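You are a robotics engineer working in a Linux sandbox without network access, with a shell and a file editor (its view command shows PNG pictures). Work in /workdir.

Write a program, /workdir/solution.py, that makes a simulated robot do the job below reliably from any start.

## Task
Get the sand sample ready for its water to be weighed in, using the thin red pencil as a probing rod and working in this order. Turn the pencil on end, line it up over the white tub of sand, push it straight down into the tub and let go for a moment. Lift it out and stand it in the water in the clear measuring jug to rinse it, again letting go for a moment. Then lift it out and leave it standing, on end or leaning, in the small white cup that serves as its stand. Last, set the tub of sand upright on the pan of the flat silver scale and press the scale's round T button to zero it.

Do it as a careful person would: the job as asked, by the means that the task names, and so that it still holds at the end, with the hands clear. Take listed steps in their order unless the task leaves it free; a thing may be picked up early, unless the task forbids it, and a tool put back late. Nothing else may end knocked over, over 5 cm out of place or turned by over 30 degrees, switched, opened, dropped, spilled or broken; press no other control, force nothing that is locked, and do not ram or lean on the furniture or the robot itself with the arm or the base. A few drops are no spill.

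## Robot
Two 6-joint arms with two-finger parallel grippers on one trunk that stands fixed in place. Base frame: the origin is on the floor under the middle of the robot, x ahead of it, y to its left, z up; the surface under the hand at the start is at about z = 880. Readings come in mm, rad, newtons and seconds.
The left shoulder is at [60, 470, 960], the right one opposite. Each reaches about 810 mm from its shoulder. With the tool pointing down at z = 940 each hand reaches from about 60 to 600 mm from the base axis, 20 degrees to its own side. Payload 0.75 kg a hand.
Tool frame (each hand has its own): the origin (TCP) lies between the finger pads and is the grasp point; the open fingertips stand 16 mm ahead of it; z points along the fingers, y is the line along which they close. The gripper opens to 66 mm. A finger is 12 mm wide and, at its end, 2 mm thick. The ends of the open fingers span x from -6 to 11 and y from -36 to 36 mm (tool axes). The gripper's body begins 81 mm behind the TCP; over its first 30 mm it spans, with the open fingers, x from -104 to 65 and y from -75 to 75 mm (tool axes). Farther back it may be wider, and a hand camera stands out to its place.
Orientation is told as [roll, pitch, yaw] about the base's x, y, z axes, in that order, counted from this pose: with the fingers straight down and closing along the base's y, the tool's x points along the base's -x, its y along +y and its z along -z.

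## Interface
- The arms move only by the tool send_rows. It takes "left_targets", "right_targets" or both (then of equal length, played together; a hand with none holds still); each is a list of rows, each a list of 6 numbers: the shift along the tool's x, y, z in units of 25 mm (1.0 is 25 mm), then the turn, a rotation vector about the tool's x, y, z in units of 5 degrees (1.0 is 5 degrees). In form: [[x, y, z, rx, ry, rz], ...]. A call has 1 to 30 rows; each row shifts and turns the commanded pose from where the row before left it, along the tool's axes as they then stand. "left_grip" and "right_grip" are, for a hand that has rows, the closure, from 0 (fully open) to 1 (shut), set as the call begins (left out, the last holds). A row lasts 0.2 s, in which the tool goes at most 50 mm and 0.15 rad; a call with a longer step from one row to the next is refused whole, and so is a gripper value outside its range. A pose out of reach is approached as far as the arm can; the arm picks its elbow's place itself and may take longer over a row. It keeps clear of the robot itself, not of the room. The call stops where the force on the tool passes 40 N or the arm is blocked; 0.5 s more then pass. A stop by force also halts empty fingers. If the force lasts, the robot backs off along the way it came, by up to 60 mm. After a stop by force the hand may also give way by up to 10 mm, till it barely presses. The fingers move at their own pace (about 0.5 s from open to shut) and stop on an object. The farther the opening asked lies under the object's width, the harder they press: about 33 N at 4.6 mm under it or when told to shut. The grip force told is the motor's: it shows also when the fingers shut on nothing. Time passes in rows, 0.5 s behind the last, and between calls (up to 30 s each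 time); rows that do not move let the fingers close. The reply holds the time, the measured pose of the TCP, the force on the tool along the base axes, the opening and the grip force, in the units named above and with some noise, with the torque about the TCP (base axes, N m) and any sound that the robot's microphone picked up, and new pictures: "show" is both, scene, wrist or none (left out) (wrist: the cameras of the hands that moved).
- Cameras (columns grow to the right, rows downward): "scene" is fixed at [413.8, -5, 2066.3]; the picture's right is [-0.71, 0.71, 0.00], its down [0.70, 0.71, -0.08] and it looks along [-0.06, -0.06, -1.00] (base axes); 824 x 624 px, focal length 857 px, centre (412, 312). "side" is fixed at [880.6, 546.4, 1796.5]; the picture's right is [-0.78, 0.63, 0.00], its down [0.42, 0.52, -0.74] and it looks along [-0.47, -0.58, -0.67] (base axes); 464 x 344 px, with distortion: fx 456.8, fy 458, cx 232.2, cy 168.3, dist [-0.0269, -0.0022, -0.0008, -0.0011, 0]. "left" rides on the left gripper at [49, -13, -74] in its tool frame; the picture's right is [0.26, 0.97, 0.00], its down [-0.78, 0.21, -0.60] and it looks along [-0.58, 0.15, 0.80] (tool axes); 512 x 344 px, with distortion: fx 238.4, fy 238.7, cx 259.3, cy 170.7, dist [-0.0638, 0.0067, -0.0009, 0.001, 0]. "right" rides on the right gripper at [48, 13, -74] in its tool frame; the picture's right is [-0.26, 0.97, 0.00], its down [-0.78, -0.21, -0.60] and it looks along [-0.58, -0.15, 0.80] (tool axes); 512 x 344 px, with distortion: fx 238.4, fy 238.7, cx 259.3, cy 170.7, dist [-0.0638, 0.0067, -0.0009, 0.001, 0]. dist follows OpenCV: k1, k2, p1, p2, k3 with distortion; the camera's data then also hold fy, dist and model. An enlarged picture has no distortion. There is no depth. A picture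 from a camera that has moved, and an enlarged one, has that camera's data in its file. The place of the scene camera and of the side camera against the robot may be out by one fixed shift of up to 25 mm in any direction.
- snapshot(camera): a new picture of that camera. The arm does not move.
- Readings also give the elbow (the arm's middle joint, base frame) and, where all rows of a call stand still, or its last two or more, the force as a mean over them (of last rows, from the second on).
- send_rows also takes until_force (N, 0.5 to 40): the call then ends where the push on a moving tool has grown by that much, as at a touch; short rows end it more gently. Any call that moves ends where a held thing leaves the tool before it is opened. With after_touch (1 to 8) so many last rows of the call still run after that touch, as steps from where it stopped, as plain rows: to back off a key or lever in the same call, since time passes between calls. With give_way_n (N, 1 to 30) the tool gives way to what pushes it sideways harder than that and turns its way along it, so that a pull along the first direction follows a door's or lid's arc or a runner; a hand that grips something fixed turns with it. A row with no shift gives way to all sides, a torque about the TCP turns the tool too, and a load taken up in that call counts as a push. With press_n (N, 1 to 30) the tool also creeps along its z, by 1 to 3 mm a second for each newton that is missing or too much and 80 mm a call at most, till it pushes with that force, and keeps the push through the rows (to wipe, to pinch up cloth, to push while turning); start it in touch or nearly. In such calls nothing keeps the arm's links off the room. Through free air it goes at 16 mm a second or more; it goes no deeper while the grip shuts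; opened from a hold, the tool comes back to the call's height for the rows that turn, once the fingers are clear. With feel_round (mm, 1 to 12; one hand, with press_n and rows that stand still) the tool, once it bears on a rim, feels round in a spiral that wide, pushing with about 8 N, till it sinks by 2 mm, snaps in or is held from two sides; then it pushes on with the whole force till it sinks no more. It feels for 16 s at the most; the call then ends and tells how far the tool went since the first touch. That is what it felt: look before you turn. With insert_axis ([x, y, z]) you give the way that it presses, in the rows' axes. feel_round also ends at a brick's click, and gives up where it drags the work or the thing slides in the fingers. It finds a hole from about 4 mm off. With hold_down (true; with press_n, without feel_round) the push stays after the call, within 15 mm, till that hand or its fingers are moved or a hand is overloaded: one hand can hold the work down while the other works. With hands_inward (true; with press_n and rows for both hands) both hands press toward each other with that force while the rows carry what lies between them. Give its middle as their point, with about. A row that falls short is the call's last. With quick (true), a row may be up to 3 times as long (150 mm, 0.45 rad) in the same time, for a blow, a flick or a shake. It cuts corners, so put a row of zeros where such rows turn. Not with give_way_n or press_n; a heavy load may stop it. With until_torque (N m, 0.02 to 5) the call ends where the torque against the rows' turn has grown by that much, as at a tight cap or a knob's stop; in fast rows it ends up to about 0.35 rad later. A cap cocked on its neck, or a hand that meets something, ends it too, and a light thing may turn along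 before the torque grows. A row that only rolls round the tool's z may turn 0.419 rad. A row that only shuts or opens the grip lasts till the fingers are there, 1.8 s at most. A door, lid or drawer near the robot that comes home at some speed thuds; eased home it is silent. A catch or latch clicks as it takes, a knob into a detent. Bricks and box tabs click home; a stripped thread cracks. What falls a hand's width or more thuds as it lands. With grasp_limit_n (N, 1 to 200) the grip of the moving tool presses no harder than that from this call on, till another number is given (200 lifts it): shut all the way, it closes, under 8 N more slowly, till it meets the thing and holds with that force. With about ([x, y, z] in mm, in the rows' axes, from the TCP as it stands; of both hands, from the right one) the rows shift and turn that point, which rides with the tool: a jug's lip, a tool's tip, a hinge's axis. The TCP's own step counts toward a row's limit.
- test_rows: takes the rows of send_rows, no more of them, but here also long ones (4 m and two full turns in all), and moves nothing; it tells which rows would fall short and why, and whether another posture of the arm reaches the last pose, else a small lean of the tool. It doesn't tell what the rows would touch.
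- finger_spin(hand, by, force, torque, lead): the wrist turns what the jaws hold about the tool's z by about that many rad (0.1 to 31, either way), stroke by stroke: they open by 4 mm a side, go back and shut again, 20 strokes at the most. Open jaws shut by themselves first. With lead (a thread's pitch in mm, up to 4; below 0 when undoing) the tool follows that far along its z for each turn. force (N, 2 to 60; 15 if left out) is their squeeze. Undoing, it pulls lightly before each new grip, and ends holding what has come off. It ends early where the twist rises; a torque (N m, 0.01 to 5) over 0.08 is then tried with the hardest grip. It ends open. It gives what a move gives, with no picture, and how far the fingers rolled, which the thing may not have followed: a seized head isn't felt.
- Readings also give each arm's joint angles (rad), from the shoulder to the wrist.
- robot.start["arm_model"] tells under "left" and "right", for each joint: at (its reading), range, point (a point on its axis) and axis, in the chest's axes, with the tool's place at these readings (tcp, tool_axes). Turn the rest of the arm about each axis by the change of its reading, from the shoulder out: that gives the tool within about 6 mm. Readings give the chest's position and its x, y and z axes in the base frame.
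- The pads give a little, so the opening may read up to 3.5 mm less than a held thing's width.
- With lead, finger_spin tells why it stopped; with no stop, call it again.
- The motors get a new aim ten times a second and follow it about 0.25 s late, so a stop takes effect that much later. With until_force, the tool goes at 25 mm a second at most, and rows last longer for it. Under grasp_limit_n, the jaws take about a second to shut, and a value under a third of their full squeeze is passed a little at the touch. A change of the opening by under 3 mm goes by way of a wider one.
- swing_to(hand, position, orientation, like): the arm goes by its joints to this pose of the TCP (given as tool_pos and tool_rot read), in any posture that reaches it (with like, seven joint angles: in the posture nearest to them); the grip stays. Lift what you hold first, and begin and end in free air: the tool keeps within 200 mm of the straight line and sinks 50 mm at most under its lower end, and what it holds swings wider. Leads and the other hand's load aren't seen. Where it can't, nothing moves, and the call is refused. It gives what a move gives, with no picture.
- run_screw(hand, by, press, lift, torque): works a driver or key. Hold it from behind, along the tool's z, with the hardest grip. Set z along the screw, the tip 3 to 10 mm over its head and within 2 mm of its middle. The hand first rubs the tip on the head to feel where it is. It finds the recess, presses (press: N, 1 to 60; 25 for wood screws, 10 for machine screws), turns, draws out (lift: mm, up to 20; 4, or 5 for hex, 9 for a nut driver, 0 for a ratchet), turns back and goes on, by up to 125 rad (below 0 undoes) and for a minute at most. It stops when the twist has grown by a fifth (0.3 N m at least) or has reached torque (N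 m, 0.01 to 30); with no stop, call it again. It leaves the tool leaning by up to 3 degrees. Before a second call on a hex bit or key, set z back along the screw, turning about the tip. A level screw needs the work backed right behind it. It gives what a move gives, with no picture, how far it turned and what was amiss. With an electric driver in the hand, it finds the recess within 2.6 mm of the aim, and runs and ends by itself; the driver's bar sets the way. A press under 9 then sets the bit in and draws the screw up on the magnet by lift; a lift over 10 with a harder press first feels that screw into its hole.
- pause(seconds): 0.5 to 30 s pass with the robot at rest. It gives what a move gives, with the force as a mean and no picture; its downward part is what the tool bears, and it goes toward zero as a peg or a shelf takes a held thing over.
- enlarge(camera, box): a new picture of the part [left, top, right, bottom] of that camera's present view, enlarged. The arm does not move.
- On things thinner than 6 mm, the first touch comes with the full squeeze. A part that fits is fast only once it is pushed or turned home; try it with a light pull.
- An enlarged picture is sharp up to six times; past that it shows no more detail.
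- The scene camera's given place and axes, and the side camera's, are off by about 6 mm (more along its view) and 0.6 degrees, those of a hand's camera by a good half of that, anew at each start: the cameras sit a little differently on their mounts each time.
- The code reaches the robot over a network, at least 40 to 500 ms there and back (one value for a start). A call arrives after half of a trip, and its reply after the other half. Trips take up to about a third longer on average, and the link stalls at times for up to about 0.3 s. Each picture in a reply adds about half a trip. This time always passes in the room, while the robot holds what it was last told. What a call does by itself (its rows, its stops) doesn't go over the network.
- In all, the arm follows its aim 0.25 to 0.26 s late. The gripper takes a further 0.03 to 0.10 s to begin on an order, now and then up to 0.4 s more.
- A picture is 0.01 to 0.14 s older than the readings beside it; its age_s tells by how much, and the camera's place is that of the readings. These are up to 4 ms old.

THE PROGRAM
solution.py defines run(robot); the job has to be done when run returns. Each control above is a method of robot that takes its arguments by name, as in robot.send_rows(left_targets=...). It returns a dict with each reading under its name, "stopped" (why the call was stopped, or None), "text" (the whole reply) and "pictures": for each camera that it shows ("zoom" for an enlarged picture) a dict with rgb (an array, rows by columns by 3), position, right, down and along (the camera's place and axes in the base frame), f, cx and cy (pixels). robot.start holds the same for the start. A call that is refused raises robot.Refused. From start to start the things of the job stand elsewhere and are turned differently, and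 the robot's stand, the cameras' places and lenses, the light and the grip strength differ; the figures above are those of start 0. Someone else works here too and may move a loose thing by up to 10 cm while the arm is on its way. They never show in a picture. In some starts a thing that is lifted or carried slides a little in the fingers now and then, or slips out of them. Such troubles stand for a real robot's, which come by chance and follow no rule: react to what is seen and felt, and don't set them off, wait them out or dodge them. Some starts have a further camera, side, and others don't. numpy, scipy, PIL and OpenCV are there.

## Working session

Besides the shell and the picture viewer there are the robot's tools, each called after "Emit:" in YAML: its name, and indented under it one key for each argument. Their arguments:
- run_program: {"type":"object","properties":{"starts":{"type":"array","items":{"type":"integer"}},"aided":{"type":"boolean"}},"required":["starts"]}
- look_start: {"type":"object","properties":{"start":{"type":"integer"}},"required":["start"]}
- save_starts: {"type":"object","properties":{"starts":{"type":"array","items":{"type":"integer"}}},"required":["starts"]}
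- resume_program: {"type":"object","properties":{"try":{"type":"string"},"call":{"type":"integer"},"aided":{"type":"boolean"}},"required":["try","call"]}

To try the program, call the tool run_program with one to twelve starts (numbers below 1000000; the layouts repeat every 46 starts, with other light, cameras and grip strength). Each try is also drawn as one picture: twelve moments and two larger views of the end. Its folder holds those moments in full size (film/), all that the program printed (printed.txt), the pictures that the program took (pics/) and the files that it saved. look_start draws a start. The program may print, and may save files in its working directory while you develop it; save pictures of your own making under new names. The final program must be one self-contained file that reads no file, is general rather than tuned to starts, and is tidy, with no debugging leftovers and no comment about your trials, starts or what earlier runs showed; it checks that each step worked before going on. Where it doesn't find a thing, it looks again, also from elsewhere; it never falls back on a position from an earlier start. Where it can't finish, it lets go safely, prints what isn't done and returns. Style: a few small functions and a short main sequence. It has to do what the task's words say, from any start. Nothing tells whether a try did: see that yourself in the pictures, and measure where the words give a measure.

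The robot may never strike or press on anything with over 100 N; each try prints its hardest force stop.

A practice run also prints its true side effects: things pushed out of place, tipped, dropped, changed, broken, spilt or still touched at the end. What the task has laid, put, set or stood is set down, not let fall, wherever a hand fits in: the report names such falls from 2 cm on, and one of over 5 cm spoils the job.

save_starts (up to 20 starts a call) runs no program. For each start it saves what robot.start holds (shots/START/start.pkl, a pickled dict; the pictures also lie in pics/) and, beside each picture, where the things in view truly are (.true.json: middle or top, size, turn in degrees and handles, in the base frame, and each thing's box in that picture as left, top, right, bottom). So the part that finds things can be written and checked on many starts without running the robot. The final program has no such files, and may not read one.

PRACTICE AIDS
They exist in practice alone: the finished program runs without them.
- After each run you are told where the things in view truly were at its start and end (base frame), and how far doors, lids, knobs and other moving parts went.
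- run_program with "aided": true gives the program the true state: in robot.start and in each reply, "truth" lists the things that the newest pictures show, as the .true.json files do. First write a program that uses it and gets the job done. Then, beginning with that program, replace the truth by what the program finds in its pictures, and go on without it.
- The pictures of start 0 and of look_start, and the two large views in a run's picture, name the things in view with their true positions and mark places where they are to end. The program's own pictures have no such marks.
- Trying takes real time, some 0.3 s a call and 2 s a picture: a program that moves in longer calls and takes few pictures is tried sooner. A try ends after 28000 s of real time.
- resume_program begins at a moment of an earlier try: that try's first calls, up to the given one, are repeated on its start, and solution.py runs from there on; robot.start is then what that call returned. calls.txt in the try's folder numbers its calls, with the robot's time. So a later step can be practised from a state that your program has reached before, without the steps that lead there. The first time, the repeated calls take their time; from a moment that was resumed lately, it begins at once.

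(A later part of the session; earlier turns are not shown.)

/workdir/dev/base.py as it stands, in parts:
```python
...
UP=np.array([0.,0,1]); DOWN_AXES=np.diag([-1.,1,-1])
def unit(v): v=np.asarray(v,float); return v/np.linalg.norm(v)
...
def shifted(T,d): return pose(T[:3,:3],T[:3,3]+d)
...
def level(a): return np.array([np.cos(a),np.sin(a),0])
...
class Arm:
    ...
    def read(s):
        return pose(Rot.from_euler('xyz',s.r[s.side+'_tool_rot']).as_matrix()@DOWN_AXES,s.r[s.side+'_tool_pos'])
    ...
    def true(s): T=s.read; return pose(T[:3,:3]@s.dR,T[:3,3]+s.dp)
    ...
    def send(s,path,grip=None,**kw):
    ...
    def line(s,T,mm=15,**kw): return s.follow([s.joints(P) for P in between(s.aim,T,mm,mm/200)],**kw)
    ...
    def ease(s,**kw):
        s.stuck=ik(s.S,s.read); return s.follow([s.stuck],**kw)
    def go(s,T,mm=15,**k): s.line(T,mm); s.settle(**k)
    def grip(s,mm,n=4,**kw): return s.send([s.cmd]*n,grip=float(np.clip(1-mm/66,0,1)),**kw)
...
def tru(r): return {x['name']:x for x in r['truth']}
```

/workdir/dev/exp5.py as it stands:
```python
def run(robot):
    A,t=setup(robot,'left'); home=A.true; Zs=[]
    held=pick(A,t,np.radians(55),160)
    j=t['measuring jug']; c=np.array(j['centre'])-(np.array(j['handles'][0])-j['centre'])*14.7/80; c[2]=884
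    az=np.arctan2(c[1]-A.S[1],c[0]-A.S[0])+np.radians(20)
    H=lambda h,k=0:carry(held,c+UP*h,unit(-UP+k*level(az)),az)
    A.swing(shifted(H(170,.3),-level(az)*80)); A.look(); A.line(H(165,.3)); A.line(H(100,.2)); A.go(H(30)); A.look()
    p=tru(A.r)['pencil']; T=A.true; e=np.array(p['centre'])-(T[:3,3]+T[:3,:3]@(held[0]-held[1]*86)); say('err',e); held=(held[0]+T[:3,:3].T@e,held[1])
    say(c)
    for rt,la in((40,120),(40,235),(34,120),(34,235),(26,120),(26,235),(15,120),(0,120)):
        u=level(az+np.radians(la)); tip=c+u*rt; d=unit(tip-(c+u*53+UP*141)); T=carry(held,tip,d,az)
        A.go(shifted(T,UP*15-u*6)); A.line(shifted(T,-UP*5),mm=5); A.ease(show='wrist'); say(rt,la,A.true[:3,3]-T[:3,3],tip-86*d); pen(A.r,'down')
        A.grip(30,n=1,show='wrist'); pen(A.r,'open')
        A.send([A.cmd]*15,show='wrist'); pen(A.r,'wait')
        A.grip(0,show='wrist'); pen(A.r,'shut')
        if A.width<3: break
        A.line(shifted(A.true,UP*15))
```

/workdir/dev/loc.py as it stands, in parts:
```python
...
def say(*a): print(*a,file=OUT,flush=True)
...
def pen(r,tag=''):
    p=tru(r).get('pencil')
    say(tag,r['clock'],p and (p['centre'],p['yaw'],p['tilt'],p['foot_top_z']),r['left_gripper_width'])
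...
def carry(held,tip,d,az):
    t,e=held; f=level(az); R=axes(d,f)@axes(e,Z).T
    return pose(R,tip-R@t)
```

Emit:
run_program:
  starts: [1]
  aided: true

```text
start 1: the program crashed; ended at 50 s after 23 calls; force stops 0; side effects: none; picture: runs/011_start1/film.png
truly, at the start (base frame, mm): pencil middle [401.0, 220.0, 884.0], turned 76.0 degrees; sand tub middle [422.0, -81.0, 923.0], turned -57.0 degrees; measuring jug middle [615.0, 214.0, 952.0], turned -4.0 degrees; dosing cup middle [565.0, 56.0, 923.0], turned 68.0 degrees; kitchen scale pan top [678.0, -147.0, 898.0], turned -90.0 degrees; kitchen scale tare button middle [573.0, -212.0, 899.0], slid to -0.0 (shut 0.0, open 2.0); mixer switch middle [616.0, 410.0, 1157.0], turned to -60.0 degrees (shut -60.0, open 60.0); marker pen middle [380.0, -247.0, 889.0], turned -90.0 degrees; gauging trowel middle [380.0, -805.0, 908.0], turned -90.0 degrees; belt start button middle [604.0, -606.0, 943.0], slid to -0.0 (shut 0.0, open 4.0); belt stop button middle [604.0, -672.0, 943.0], slid to -0.0 (shut 0.0, open 4.0); mixer paddle middle [690.0, 410.0, 977.0], turned to -0.0 degrees (shut 0.0, open 360.0); mixing bowl middle [690.0, 410.0, 965.0], turned -90.0 degrees; belt direction switch middle [667.0, -606.0, 944.0], turned to -35.0 degrees (shut -35.0, open 35.0)
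truly, at the end (base frame, mm): pencil middle [398.0, 220.0, 884.0], turned 75.0 degrees; sand tub middle [422.0, -81.0, 923.0], turned -57.0 degrees; measuring jug middle [615.0, 214.0, 952.0], turned -4.0 degrees; dosing cup middle [565.0, 56.0, 923.0], turned 68.0 degrees; kitchen scale pan top [678.0, -147.0, 898.0], turned -90.0 degrees; kitchen scale tare button middle [573.0, -212.0, 899.0], slid to -0.0 (shut 0.0, open 2.0); mixer switch middle [616.0, 410.0, 1157.0], turned to -60.0 degrees (shut -60.0, open 60.0); mixer paddle middle [690.0, 410.0, 977.0], turned to -0.0 degrees (shut 0.0, open 360.0); mixing bowl middle [690.0, 410.0, 965.0], turned -90.0 degrees; mixer head middle [775.0, 410.0, 1180.0], slid to 0.0 (shut 0.0, open 170.0); marker pen middle [380.0, -247.0, 889.0], turned -90.0 degrees; mortar mixer plug middle [946.0, 230.0, 995.0], turned -90.0 degrees; plasticiser pump middle [928.0, 90.0, 1085.0], slid to -0.0 (shut 0.0, open 13.0); mortar mixer cord middle [920.0, 270.0, 902.0]; gauging trowel middle [380.0, -805.0, 908.0], turned -90.0 degrees; belt start button middle [604.0, -606.0, 943.0], slid to -0.0 (shut 0.0, open 4.0)
truly, parts that move: kitchen scale tare button slides from 0 (shut) to 2 (open) mm: -0 at the start, -0 to -0 on the way, -0 at the end; mixer switch turns from -60 (shut) to 60 (open) degrees: -60 at the start, -60 to -60 on the way, -60 at the end; belt start button slides from 0 (shut) to 4 (open) mm: -0 at the start, -0 to -0 on the way, -0 at the end; belt stop button slides from 0 (shut) to 4 (open) mm: -0 at the start, -0 to -0 on the way, -0 at the end; mixer paddle turns from 0 (shut) to 360 (open) degrees: -0 at the start, -0 to -0 on the way, -0 at the end; belt direction switch turns from -35 (shut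) to 35 (open) degrees: -35 at the start, -35 to -35 on the way, -35 at the end; mixer head slides from 0 (shut) to 170 (open) mm: 0 at the start, 0 to 0 on the way, 0 at the end; plasticiser pump slides from 0 (shut) to 13 (open) mm: -0 at the start, -0 to -0 on the way, -0 at the end
Traceback (most recent call last):
  File "solution.py", line 185, in run
    A.go(shifted(T,UP*15-u*6)); A.line(shifted(T,-UP*5),mm=5); A.ease(show='wrist'); say(rt,la,A.true[:3,3]-T[:3,3],tip-86*d); pen(A.r,'down')
    ~~~~^^^^^^^^^^^^^^^^^^^^^^
  File "solution.py", line 84, in go
    def go(s,T,mm=15,**k): s.line(T,mm); s.settle(**k)
                           ~~~~~~^^^^^^
  File "solution.py", line 71, in line
    def line(s,T,mm=15,**kw): return s.follow([s.joints(P) for P in between(s.aim,T,mm,mm/200)],**kw)
                                     ~~~~~~~~^^^^^^^^^^^^^^^^^^^^^^^^^^^^^^^^^^^^^^^^^^^^^^^^^^^^^^^^
  File "solution.py", line 68, in follow
    free=np.clip(s.stuck,q-0.0015,q+0.0015); s.way=np.where(free==s.stuck,s.way,np.sign(free-s.stuck)); s.stuck=free; s.q=q
                         ~^~~~~~~
TypeError: unsupported operand type(s) for -: 'NoneType' and 'float'
```

```bash
cd /workdir; R=$(ls -d runs/* | tail -1); cat $R/out.txt
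```

```text
shift [  4. -21.   0.]
fix [ 0.2 -9.8  1.3] [ 0.3 -1.1  1.7] 121
settled [2.3 1.4] [ 0.1  0.   0.2 -0.3  0.  -0.2]
fix [ 1.4 -8.9  2.2] [ 0.4 -1.   1.9] 63
touch [1.7 1.3 1.5] [6.1, -12.0, 17.7]
ease [1.6 1.3 1.6] [-1.7, -2.3, 9.2]
gripped 23.4 ([399.0, 220.0, 884.0], 75.0, 7, [880.0, 888.0]) 6.0
STOP stopped in row 8 (left hand): the held thing left the tool; the commanded pose is now the measured one
lifted 26.0 ([398.0, 220.0, 884.0], 75.0, 18, [879.0, 889.0]) 0.0
in hand [-123.8   -1.2  107. ] [-81.9  -0.4  57.3]
fix [-1.6 10.8  8.3] [-0.3 -0.1  0.9] 23
settled [5.5 1.2] [-0.1  0.6 -0.9 -0.4  0.4  0.4]
fix [-6.2 -0.4  5.1] [0.4 0.5 3. ] 112
err [-197.8   13.7 -112.8]
[600.3 214.9 884. ]
```

```bash
cd /workdir; cat runs/011_start1/calls.txt | sed -n 12,18p; ls runs/011_start1/pics/*left.png runs/010_start1/pics/*left.png | tr '\n' ' '; python3 - <<'E'
import cv2,glob,numpy as np
o=[]
for r in('008','009','010','011'):
    f=sorted(glob.glob(f'runs/{r}_start1/pics/*left.png'))[3]
    o.append(cv2.resize(cv2.imread(f)[70:200,220:330],None,fx=4,fy=4,interpolation=cv2.INTER_CUBIC))
cv2.imwrite('dev/a.png',(255*(np.hstack(o)/255.)**.7).astype(np.uint8))
E
```

```text
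12 20.6 s send_rows
13 21.6 s send_rows
14 23.4 s send_rows
15 26.0 s send_rows
16 33.2 s send_rows
17 39.8 s send_rows
18 41.1 s send_rows
runs/010_start1/pics/000_left.png runs/010_start1/pics/022_left.png runs/010_start1/pics/026_left.png runs/010_start1/pics/030_left.png runs/010_start1/pics/031_left.png runs/010_start1/pics/037_left.png runs/010_start1/pics/046_left.png runs/010_start1/pics/051_left.png runs/010_start1/pics/052_left.png runs/010_start1/pics/053_left.png runs/010_start1/pics/055_left.png runs/011_start1/pics/000_left.png runs/011_start1/pics/008_left.png runs/011_start1/pics/013_left.png runs/011_start1/pics/017_left.png runs/011_start1/pics/018_left.png runs/011_start1/pics/023_left.png runs/011_start1/pics/029_left.png 
```

View /workdir/dev/a.png

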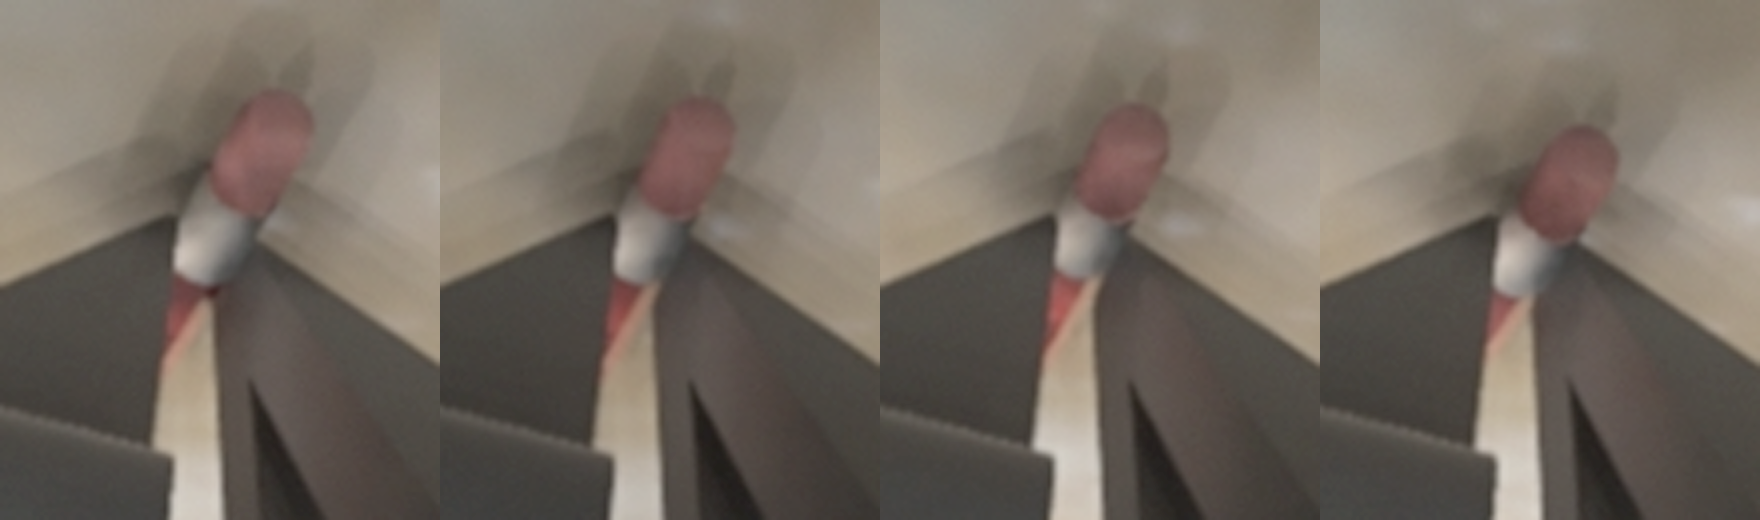

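```bash
cd /workdir; sed -i 's/np.radians(55),160/np.radians(68),158/' dev/exp5.py; cat dev/base.py dev/loc.py dev/exp5.py > solution.py
```

```text
(no output)
```

Emit:
run_program:
  starts: [1]
  aided: true

```text
start 1: the program ran to its end; ended at 99 s after 48 calls; force stops 0; side effects: dosing cup was pushed out of place; water jug was pushed out of place; picture: runs/012_start1/film.png
truly, at the start (base frame, mm): pencil middle [401.0, 220.0, 884.0], turned 76.0 degrees; sand tub middle [422.0, -81.0, 923.0], turned -57.0 degrees; measuring jug middle [615.0, 214.0, 952.0], turned -4.0 degrees; dosing cup middle [565.0, 56.0, 923.0], turned 68.0 degrees; kitchen scale pan top [678.0, -147.0, 898.0], turned -90.0 degrees; kitchen scale tare button middle [573.0, -212.0, 899.0], slid to -0.0 (shut 0.0, open 2.0); mixer switch middle [616.0, 410.0, 1157.0], turned to -60.0 degrees (shut -60.0, open 60.0); marker pen middle [380.0, -247.0, 889.0], turned -90.0 degrees; gauging trowel middle [380.0, -805.0, 908.0], turned -90.0 degrees; belt start button middle [604.0, -606.0, 943.0], slid to -0.0 (shut 0.0, open 4.0); belt stop button middle [604.0, -672.0, 943.0], slid to -0.0 (shut 0.0, open 4.0); mixer paddle middle [690.0, 410.0, 977.0], turned to -0.0 degrees (shut 0.0, open 360.0); mixing bowl middle [690.0, 410.0, 965.0], turned -90.0 degrees; belt direction switch middle [667.0, -606.0, 944.0], turned to -35.0 degrees (shut -35.0, open 35.0)
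truly, at the end (base frame, mm): pencil middle [615.0, 210.0, 952.0], turned -62.0 degrees; sand tub middle [422.0, -81.0, 923.0], turned -57.0 degrees; measuring jug middle [636.0, 194.0, 952.0], turned -54.0 degrees; dosing cup middle [435.0, 11.0, 923.0], turned 39.0 degrees; kitchen scale pan top [678.0, -147.0, 898.0], turned -90.0 degrees; kitchen scale tare button middle [573.0, -212.0, 899.0], slid to -0.0 (shut 0.0, open 2.0); mixer switch middle [616.0, 410.0, 1157.0], turned to -60.0 degrees (shut -60.0, open 60.0); mixer paddle middle [690.0, 410.0, 977.0], turned to -0.0 degrees (shut 0.0, open 360.0); mixing bowl middle [690.0, 410.0, 965.0], turned -90.0 degrees; mixer head middle [775.0, 410.0, 1180.0], slid to 0.0 (shut 0.0, open 170.0); marker pen middle [380.0, -247.0, 889.0], turned -90.0 degrees; mortar mixer plug middle [946.0, 230.0, 995.0], turned -90.0 degrees; mortar mixer cord middle [920.0, 270.0, 902.0]; gauging trowel middle [380.0, -805.0, 908.0], turned -90.0 degrees; belt start button middle [604.0, -606.0, 943.0], slid to -0.0 (shut 0.0, open 4.0); plasticiser pump middle [928.0, 90.0, 1085.0], slid to -0.0 (shut 0.0, open 13.0)
truly, parts that move: kitchen scale tare button slides from 0 (shut) to 2 (open) mm: -0 at the start, -0 to -0 on the way, -0 at the end; mixer switch turns from -60 (shut) to 60 (open) degrees: -60 at the start, -60 to -60 on the way, -60 at the end; belt start button slides from 0 (shut) to 4 (open) mm: -0 at the start, -0 to -0 on the way, -0 at the end; belt stop button slides from 0 (shut) to 4 (open) mm: -0 at the start, -0 to -0 on the way, -0 at the end; mixer paddle turns from 0 (shut) to 360 (open) degrees: -0 at the start, -0 to -0 on the way, -0 at the end; belt direction switch turns from -35 (shut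) to 35 (open) degrees: -35 at the start, -35 to -35 on the way, -35 at the end; mixer head slides from 0 (shut) to 170 (open) mm: 0 at the start, 0 to 0 on the way, 0 at the end; plasticiser pump slides from 0 (shut) to 13 (open) mm: -0 at the start, -0 to -0 on the way, -0 at the end
```

```bash
cd /workdir; R=$(ls -d runs/* | tail -1); cat $R/out.txt
```

```text
shift [  4. -21.   0.]
fix [ 0.7 -9.   1.9] [ 0.4 -1.1  1.9] 126
settled [2.  0.7] [ 0.1  0.   0.1 -0.4  0.   0. ]
fix [ 1.4 -8.3  2.8] [ 0.4 -1.   2.1] 71
touch [1.3 0.2 2.5] [6.8, -10.6, 19.5]
ease [1.2 0.3 2.6] [8.0, -13.1, 13.8]
gripped 23.5 ([400.0, 220.0, 884.0], 75.0, 4, [880.0, 888.0]) 6.3
lifted 27.3 ([401.0, 220.0, 1083.0], 75.0, 3, [1078.0, 1087.0]) 6.3
in hand [-142.1    0.1   74.6] [-93.1   0.2  36.5]
fix [-5.1  5.   3.6] [-0.6  0.   2. ] 18
settled [1.9] [ 0.1  0.   0.1 -0.4  0.   0. ]
fix [-8.1 -1.   4.7] [0.  0.4 3.1] 46
err [ 6.5 -2.9  3.3]
[600.3 214.9 884. ]
settled [1.2] [ 0.1  0.   0.1 -0.4  0.   0. ]
40 120 [ 1.1 -0.   0.2] [580.2 258.4 969.6]
down 53.4 ([581.0, 258.0, 970.0], -54.0, 95, [883.0, 1056.0]) 6.2
open 54.8 ([573.0, 253.0, 969.0], -10.0, 99, [883.0, 1055.0]) 30.5
wait 58.7 ([573.0, 253.0, 969.0], -11.0, 99, [884.0, 1055.0]) 30.5
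shut 65.3 ([582.0, 253.0, 970.0], -56.0, 102, [886.0, 1055.0]) 8.5
settled [11.4 10.2  9.7  9.5] [-0.7  1.8  0.6 -1.3 -0.1 -0.8]
40 235 [-1.2 -1.8 24.6] [569.4 178.4 969.6]
down 74.4 ([566.0, 173.0, 990.0], 19.0, 98, [905.0, 1076.0]) 12.1
open 75.8 ([548.0, 160.0, 964.0], 5.0, 115, [885.0, 1042.0]) 30.3
wait 79.8 ([547.0, 159.0, 964.0], 5.0, 116, [885.0, 1042.0]) 30.2
shut 81.8 ([548.0, 158.0, 963.0], -10.0, 117, [885.0, 1041.0]) 11.4
settled [29.2 17.5  2.1  0.4] [-0.2 -1.1 -0.4 -0.7  0.6 -0.6]
34 120 [-0.7  1.3  0.3] [581.3 256.2 969.2]
down 91.2 ([578.0, 211.0, 971.0], -47.0, 129, [916.0, 1027.0]) 3.4
open 92.6 ([643.0, 209.0, 957.0], -95.0, 101, [882.0, 1031.0]) 30.5
wait 96.6 ([615.0, 210.0, 952.0], -62.0, 122, [882.0, 1022.0]) 30.5
shut 98.6 ([615.0, 210.0, 952.0], -62.0, 122, [882.0, 1022.0]) 0.0
```

```bash
cd /workdir
python3 - <<'E'
s=open('dev/exp5.py').read()
s=s.replace('np.radians(68),158','np.radians(60),161').replace("+np.radians(20)\n","+np.radians(20); az2=np.radians(-50)\n")
i=s.index('    for rt,la')
s=s[:i]+'''    for rt,la in((12,130),(5,130),(-5,130),(20,130),(28,130),(36,130),(-15,130)):
        az=np.radians(-35); u=level(np.radians(la)); tip=c+u*rt; d=unit(tip-(c+u*53+UP*141)); T=carry(held,tip,d,az)
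        A.go(shifted(T,UP*10-u*8)); A.line(shifted(T,-UP*3),mm=4); A.ease(show='wrist'); say(rt,la,A.true[:3,3]-T[:3,3],tip-86*d); pen(A.r,'down'); say(tru(A.r)['measuring jug']['centre'])
        A.grip(66,n=1,show='wrist'); pen(A.r,'open')
        A.send([A.cmd]*15,show='wrist'); pen(A.r,'wait')
        p=tru(A.r)['pencil']; th=np.radians(p['tilt']-90); d=level(np.radians(p['yaw']))*np.sin(th)-UP*np.cos(th); tip=np.array(p['centre'])+86*d; say('tip',tip-c,'top',tip-172*d-c)
        if th>.55: break
        held=(held[0]*0+held[1]*163+np.array([2,0,2]),held[1]); T=carry(held,tip,d,az); A.go(T,mm=5)
        A.grip(0,show='wrist'); pen(A.r,'shut')
        if A.width<3: break
        A.line(shifted(A.true,UP*10-u*5))
'''
open('dev/exp5.py','w').write(s)
E
cat dev/base.py dev/loc.py dev/exp5.py > solution.py
```

```text
(no output)
```

Emit:
run_program:
  starts: [1]
  aided: true

```text
start 1: the program ran to its end; ended at 156 s after 78 calls; force stops 19, the hardest at 65 N; side effects: none; picture: runs/013_start1/film.png
truly, at the start (base frame, mm): pencil middle [401.0, 220.0, 884.0], turned 76.0 degrees; sand tub middle [422.0, -81.0, 923.0], turned -57.0 degrees; measuring jug middle [615.0, 214.0, 952.0], turned -4.0 degrees; dosing cup middle [565.0, 56.0, 923.0], turned 68.0 degrees; kitchen scale pan top [678.0, -147.0, 898.0], turned -90.0 degrees; kitchen scale tare button middle [573.0, -212.0, 899.0], slid to -0.0 (shut 0.0, open 2.0); mixer switch middle [616.0, 410.0, 1157.0], turned to -60.0 degrees (shut -60.0, open 60.0); marker pen middle [380.0, -247.0, 889.0], turned -90.0 degrees; gauging trowel middle [380.0, -805.0, 908.0], turned -90.0 degrees; belt start button middle [604.0, -606.0, 943.0], slid to -0.0 (shut 0.0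, open 4.0); belt stop button middle [604.0, -672.0, 943.0], slid to -0.0 (shut 0.0, open 4.0); mixer paddle middle [690.0, 410.0, 977.0], turned to -0.0 degrees (shut 0.0, open 360.0); mixing bowl middle [690.0, 410.0, 965.0], turned -90.0 degrees; belt direction switch middle [667.0, -606.0, 944.0], turned to -35.0 degrees (shut -35.0, open 35.0)
truly, at the end (base frame, mm): pencil middle [589.0, 246.0, 951.0], turned -6.0 degrees; sand tub middle [422.0, -81.0, 923.0], turned -57.0 degrees; measuring jug middle [612.0, 242.0, 952.0], turned -7.0 degrees; dosing cup middle [565.0, 56.0, 923.0], turned 68.0 degrees; kitchen scale pan top [678.0, -147.0, 898.0], turned -90.0 degrees; kitchen scale tare button middle [573.0, -212.0, 899.0], slid to -0.0 (shut 0.0, open 2.0); mixer switch middle [616.0, 410.0, 1157.0], turned to -60.0 degrees (shut -60.0, open 60.0); marker pen middle [380.0, -247.0, 889.0], turned -90.0 degrees; gauging trowel middle [380.0, -805.0, 908.0], turned -90.0 degrees; belt start button middle [604.0, -606.0, 943.0], slid to -0.0 (shut 0.0, open 4.0); belt stop button middle [604.0, -672.0, 943.0], slid to -0.0 (shut 0.0, open 4.0); mixer paddle middle [690.0, 410.0, 977.0], turned to -0.0 degrees (shut 0.0, open 360.0); mixing bowl middle [690.0, 410.0, 965.0], turned -90.0 degrees; belt direction switch middle [667.0, -606.0, 944.0], turned to -35.0 degrees (shut -35.0, open 35.0)
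truly, parts that move: kitchen scale tare button slides from 0 (shut) to 2 (open) mm: -0 at the start, -0 to -0 on the way, -0 at the end; mixer switch turns from -60 (shut) to 60 (open) degrees: -60 at the start, -60 to -60 on the way, -60 at the end; belt start button slides from 0 (shut) to 4 (open) mm: -0 at the start, -0 to -0 on the way, -0 at the end; belt stop button slides from 0 (shut) to 4 (open) mm: -0 at the start, -0 to -0 on the way, -0 at the end; mixer paddle turns from 0 (shut) to 360 (open) degrees: -0 at the start, -0 to -0 on the way, -0 at the end; belt direction switch turns from -35 (shut) to 35 (open) degrees: -35 at the start, -35 to -35 on the way, -35 at the end; mixer head slides from 0 (shut) to 170 (open) mm: 0 at the start, 0 to 0 on the way, 0 at the end; plasticiser pump slides from 0 (shut) to 13 (open) mm: -0 at the start, -0 to -0 on the way, -0 at the end
```

```bash
cd /workdir; R=$(ls -d runs/* | tail -1); cat $R/out.txt
```

```text
shift [  4. -21.   0.]
fix [ 0.4 -9.6  1.5] [ 0.3 -1.1  1.8] 122
settled [2.3 1.1] [ 0.   0.   0.4 -0.2 -0.2 -0.2]
fix [ 1.6 -8.9  2.5] [ 0.4 -1.   2. ] 69
touch [0.4 0.5 1.8] [6.9, -9.9, 18.5]
ease [0.1 0.5 1.9] [11.1, -16.2, 14.8]
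gripped 23.4 ([397.0, 221.0, 884.0], 74.0, 6, [880.0, 889.0]) 6.5
lifted 27.2 ([398.0, 220.0, 1081.0], 75.0, 5, [1076.0, 1086.0]) 6.2
in hand [-133.3   -1.9   98.8] [-86.1   1.1  50.8]
fix [-8.5  0.5  2.6] [-0.2  0.8  2.9] 20
settled [4.1 1. ] [ 0.3  0.2 -0.2 -0.7 -0.2  0.4]
fix [-6.5 -0.2  4.8] [0.3 0.5 3.1] 86
err [ 2.5 -2.   4.7]
[600.3 214.9 884. ]
STOP stopped in row 8 (left hand): the held thing left the tool; the commanded pose is now the measured one
settled [30.4  0. ] [   7.5    0.2    7.2 -144.3   19.9 -137.2]
12 130 [-199.1  149.9  -69.1] [577.2 242.5 966.6]
down 65.9 ([589.0, 246.0, 951.0], -6.0, 110, [882.0, 1021.0]) 0.0
[612.0, 242.0, 952.0]
open 67.5 ([589.0, 246.0, 951.0], -6.0, 110, [882.0, 1021.0]) 65.8
wait 71.5 ([589.0, 246.0, 951.0], -6.0, 110, [882.0, 1021.0]) 65.8
tip [ 18.   28.  -13.8] top [-40.6  34.2 147.8]
STOP stopped in row 6 (left hand): the force on the tool passed its limit at 52 N (the readings are from after the stop); the commanded pose is now the measured one
settled [403.7 398.1   0. ] [  25.8   51.3  -44.4 -460.3  -58.5 -449.7]
shut 86.3 ([589.0, 246.0, 951.0], -6.0, 110, [882.0, 1021.0]) 61.7
STOP stopped in row 3 (left hand): the force on the tool passed its limit at 52 N (the readings are from after the stop); the commanded pose is now the measured one
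STOP stopped in row 3 (left hand): the force on the tool passed its limit at 52 N (the readings are from after the stop); the commanded pose is now the measured one
settled [0.] [  25.8   51.3  -44.4 -460.3  -58.5 -449.7]
STOP stopped in row 3 (left hand): the force on the tool passed its limit at 52 N (the readings are from after the stop); the commanded pose is now the measured one
STOP stopped in row 3 (left hand): the force on the tool passed its limit at 48 N (the readings are from after the stop); the commanded pose is now the measured one
5 130 [-271.8  283.7 -159.3] [579.3 240.  965.4]
down 91.9 ([589.0, 246.0, 951.0], -6.0, 110, [882.0, 1021.0]) 66.4
[612.0, 242.0, 952.0]
open 93.0 ([589.0, 246.0, 951.0], -6.0, 110, [882.0, 1021.0]) 66.4
wait 97.0 ([589.0, 246.0, 951.0], -6.0, 110, [882.0, 1021.0]) 66.4
tip [ 18.   28.  -13.8] top [-40.6  34.2 147.8]
STOP stopped in row 2 (left hand): the force on the tool passed its limit at 58 N (the readings are from after the stop); the commanded pose is now the measured one
settled [0.] [  25.8   51.3  -44.4 -460.3  -58.5 -449.7]
shut 100.4 ([589.0, 246.0, 951.0], -6.0, 110, [882.0, 1021.0]) 66.3
STOP stopped in row 3 (left hand): the force on the tool passed its limit at 52 N (the readings are from after the stop); the commanded pose is now the measured one
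STOP stopped in row 2 (left hand): the force on the tool passed its limit at 49 N (the readings are from after the stop); the commanded pose is now the measured one
settled [0.] [  25.8   51.3  -44.4 -460.3  -58.5 -449.7]
STOP stopped in row 2 (left hand): the force on the tool passed its limit at 56 N (the readings are from after the stop); the commanded pose is now the measured one
STOP stopped in row 3 (left hand): the force on the tool passed its limit at 48 N (the readings are from after the stop); the commanded pose is now the measured one
-5 130 [-271.4  286.4 -157.4] [582.5 236.2 963.5]
down 105.4 ([589.0, 246.0, 951.0], -6.0, 110, [882.0, 1021.0]) 65.3
[612.0, 242.0, 952.0]
STOP stopped in row 1 (left hand): the force on the tool passed its limit at 40 N (the readings are from after the stop); the commanded pose is now the measured one
open 106.7 ([589.0, 246.0, 951.0], -6.0, 110, [882.0, 1021.0]) 66.0
wait 110.7 ([589.0, 246.0, 951.0], -6.0, 110, [882.0, 1021.0]) 66.0
tip [ 18.   28.  -13.8] top [-40.6  34.2 147.8]
STOP stopped in row 3 (left hand): the force on the tool passed its limit at 46 N (the readings are from after the stop); the commanded pose is now the measured one
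settled [0.] [  25.8   51.3  -44.4 -460.3  -58.5 -449.7]
shut 113.8 ([589.0, 246.0, 951.0], -6.0, 110, [882.0, 1021.0]) 65.5
STOP stopped in row 2 (left hand): the force on the tool passed its limit at 47 N (the readings are from after the stop); the commanded pose is now the measured one
STOP stopped in row 2 (left hand): the force on the tool passed its limit at 48 N (the readings are from after the stop); the commanded pose is now the measured one
settled [0.] [  25.8   51.3  -44.4 -460.3  -58.5 -449.7]
STOP stopped in row 3 (left hand): the force on the tool passed its limit at 47 N (the readings are from after the stop); the commanded pose is now the measured one
STOP stopped in row 3 (left hand): the force on the tool passed its limit at 47 N (the readings are from after the stop); the commanded pose is now the measured one
20 130 [-266.3  290.3 -166.9] [574.8 245.3 967.7]
down 118.8 ([589.0, 246.0, 951.0], -6.0, 110, [882.0, 1021.0]) 62.8
[612.0, 242.0, 952.0]
open 120.0 ([589.0, 246.0, 951.0], -6.0, 110, [882.0, 1021.0]) 66.0
wait 124.0 ([589.0, 246.0, 951.0], -6.0, 110, [882.0, 1021.0]) 66.0
tip [ 18.   28.  -13.8] top [-40.6  34.2 147.8]
STOP stopped in row 3 (left hand): the force on the tool passed its limit at 40 N (the readings are from after the stop); the commanded pose is now the measured one
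settled [0.] [  25.8   51.3  -44.4 -460.3  -58.5 -449.7]
shut 127.5 ([589.0, 246.0, 951.0], -6.0, 110, [882.0, 1021.0]) 64.6
STOP stopped in row 4 (left hand): the force on the tool passed its limit at 65 N (the readings are from after the stop); the commanded pose is now the measured one
settled [0.] [  25.8   51.3  -44.4 -460.3  -58.5 -449.7]
STOP stopped in row 5 (left hand): the force on the tool passed its limit at 46 N (the readings are from after the stop); the commanded pose is now the measured one
28 130 [-259.   295.2 -169.3] [572.7 247.9 968.7]
down 137.4 ([589.0, 246.0, 951.0], -6.0, 110, [882.0, 1021.0]) 60.3
[612.0, 242.0, 952.0]
open 138.8 ([589.0, 246.0, 951.0], -6.0, 110, [882.0, 1021.0]) 65.8
wait 142.8 ([589.0, 246.0, 951.0], -6.0, 110, [882.0, 1021.0]) 65.8
tip [ 18.   28.  -13.8] top [-40.6  34.2 147.8]
settled [441.5 451.3 360.1 359.9] [  -11.     99.   -155.5 -1112.   -170.2  -839.2]
shut 156.1 ([589.0, 246.0, 951.0], -6.0, 110, [882.0, 1021.0]) 0.0
```

```bash
cd /workdir; ls; ls dev runs; cat dev/base.py
```

```text
dev
pics
runs
shots
solution.py
start0
dev:
a.png
b.png
base.py
exp1.py
exp2.py
exp3.py
exp4.py
exp5.py
grid.py
lag.py
loc.py
loc0.py
lst.py
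m1.png
m2.png
mont.py
sil.py

runs:
004_start1
005_start1
005_start47
005_start93
006_start1
007_start23
007_start7
008_start1
009_start1
010_start1
011_start1
012_start1
013_start1
import numpy as np, cv2, pickle
from scipy.spatial.transform import Rotation as Rot
UP=np.array([0.,0,1]); DOWN_AXES=np.diag([-1.,1,-1])
def unit(v): v=np.asarray(v,float); return v/np.linalg.norm(v)
def pose(R,p):
    T=np.eye(4); T[:3,:3]=R; T[:3,3]=p; return T
def turn(v): return Rot.from_rotvec(v).as_matrix()
def rotvec(R): return Rot.from_matrix(R).as_rotvec()
def shifted(T,d): return pose(T[:3,:3],T[:3,3]+d)
def axes(z,x):
    z=unit(z); x=unit(x-z*(np.asarray(x)@z)); return np.column_stack([x,np.cross(z,x),z])
def level(a): return np.array([np.cos(a),np.sin(a),0])
def between(A,B,mm=25,rad=0.12):
    d=B[:3,3]-A[:3,3]; w=rotvec(A[:3,:3].T@B[:3,:3])
    n=int(max(np.linalg.norm(d)/mm,np.linalg.norm(w)/rad))+1
    return [pose(A[:3,:3]@turn(w*t),A[:3,3]+d*t) for t in np.arange(1,n+1)/n]
L1,L2,L3=305.9,300.,199.8
X,Y,Z=np.eye(3)
def fk(S,q):
    # q: waist, upper-arm pitch (down +), forearm pitch (down +), roll, bend, spin
    W=turn(Z*q[0]); E=S+W@turn(Y*q[1])@X*L1; F=W@turn(Y*(q[1]+q[2])); C=E+F@X*L2
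    H=F@turn(X*q[3])@turn(Y*q[4])@turn(X*q[5])
    R=np.column_stack([-H[:,2],H[:,1],H[:,0]])
    return pose(R,C+R[:,2]*L3),E,C
def ik(S,T,flip=False):
    R=T[:3,:3]; v=T[:3,3]-R[:,2]*L3-S; D=np.linalg.norm(v)
    if D>L1+L2-3: return None
    a=np.arctan2(v[1],v[0]); e=np.arctan2(v[2],np.hypot(v[0],v[1]))
    p1=-e-np.arccos((L1**2+D**2-L2**2)/(2*L1*D)); p2=-e+np.arccos((L2**2+D**2-L1**2)/(2*L2*D))
    M=(turn(Z*a)@turn(Y*p2)).T@np.column_stack([R[:,2],R[:,1],-R[:,0]])
    s=-1 if flip else 1
    return np.array([a,p1,p2-p1,np.arctan2(s*M[1,0],-s*M[2,0]),s*np.arccos(np.clip(M[0,0],-1,1)),np.arctan2(s*M[0,1],s*M[0,2])])
def lag(S,q,way):
    T,E,C=fk(S,q); lev=np.hypot(*(0.7*C+0.3*T[:3,3]+0.5*E-1.5*S)[:2])/500
    return np.radians(np.array([.19,.49+.56*lev,.4,.25,.23,.2])*way-np.array([0,1.3*lev-.37,.05,0,.2,0]))
class Arm:
    def __init__(s,robot,side):
        s.robot,s.side=robot,side; s.r=robot.start
        s.S=np.array(robot.start['arm_model'][side]['point'][1])+robot.start['chest position']
        s.cmd=s.read; s.q=ik(s.S,s.read); s.way=np.zeros(6); s.trim=np.zeros(6); s.stuck=s.q
        s.dp=np.zeros(3); s.dR=np.eye(3)
    @property
    def read(s):
        return pose(Rot.from_euler('xyz',s.r[s.side+'_tool_rot']).as_matrix()@DOWN_AXES,s.r[s.side+'_tool_pos'])
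    @property
    def true(s): T=s.read; return pose(T[:3,:3]@s.dR,T[:3,3]+s.dp)
    @property
    def aim(s): T=fk(s.S,s.q)[0]; return pose(T[:3,:3]@s.dR,T[:3,3]+s.dp)
    def joints(s,T): return ik(s.S,pose(T[:3,:3]@s.dR.T,T[:3,3]-s.dp))
    @property
    def share(s): return np.array([1+s.way,1-s.way])/2
    @property
    def width(s): return s.r[s.side+'_gripper_width']
    def send(s,path,grip=None,**kw):
        rows=[]; c=s.cmd
        for T in path:
            D=np.linalg.inv(c)@T; c=T
            rows.append([*(D[:3,3]/25),*(rotvec(D[:3,:3])/np.radians(5))])
        if grip is not None: kw[s.side+'_grip']=grip
        for i in range(0,len(rows),30):
            s.r=s.robot.send_rows(**{s.side+'_targets':[[float(x) for x in r] for r in rows[i:i+30]]},**kw)
            if s.r['stopped']:
                say('STOP',s.r['stopped']); s.cmd=s.read; s.q=ik(s.S,s.read); return False
        s.cmd=c; return True
    def follow(s,qs,**kw):
        path=[s.cmd]
        for q in qs:
            free=np.clip(s.stuck,q-0.0015,q+0.0015); s.way=np.where(free==s.stuck,s.way,np.sign(free-s.stuck)); s.stuck=free; s.q=q
            path+=between(path[-1],fk(s.S,q+lag(s.S,q,s.way)+s.trim)[0],45,.145)
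        return s.send(path[1:],**kw)
    def line(s,T,mm=15,**kw): return s.follow([s.joints(P) for P in between(s.aim,T,mm,mm/200)],**kw)
    def swing(s,T):
        q1=s.joints(T); n=int(np.abs(q1-s.q).max()/0.07)+1
        return s.follow(np.linspace(s.q,q1,n+1)[1:])
    def settle(s,tol=2,n=3):
        h=[]
        for i in range(n+1):
            h.append(np.linalg.norm(s.aim[:3,3]-s.true[:3,3]))
            if h[-1]<tol or i==n: break
            s.stuck=ik(s.S,s.read); e=s.q-s.stuck; s.trim=s.trim+np.where(abs(e)>0.0015,0.8*e,0); s.follow([s.q])
        say('settled',np.array(h),np.degrees(s.trim))
    def ease(s,**kw):
        s.stuck=ik(s.S,s.read); return s.follow([s.stuck],**kw)
    def go(s,T,mm=15,**k): s.line(T,mm); s.settle(**k)
    def grip(s,mm,n=4,**kw): return s.send([s.cmd]*n,grip=float(np.clip(1-mm/66,0,1)),**kw)
def proj(p,P):
    d=np.array(P)-p['position']
    return np.array([p['cx']+p['f']*(d@p['right'])/(d@p['along']),p['cy']+p['f']*(d@p['down'])/(d@p['along'])])
def tru(r): return {x['name']:x for x in r['truth']}
```

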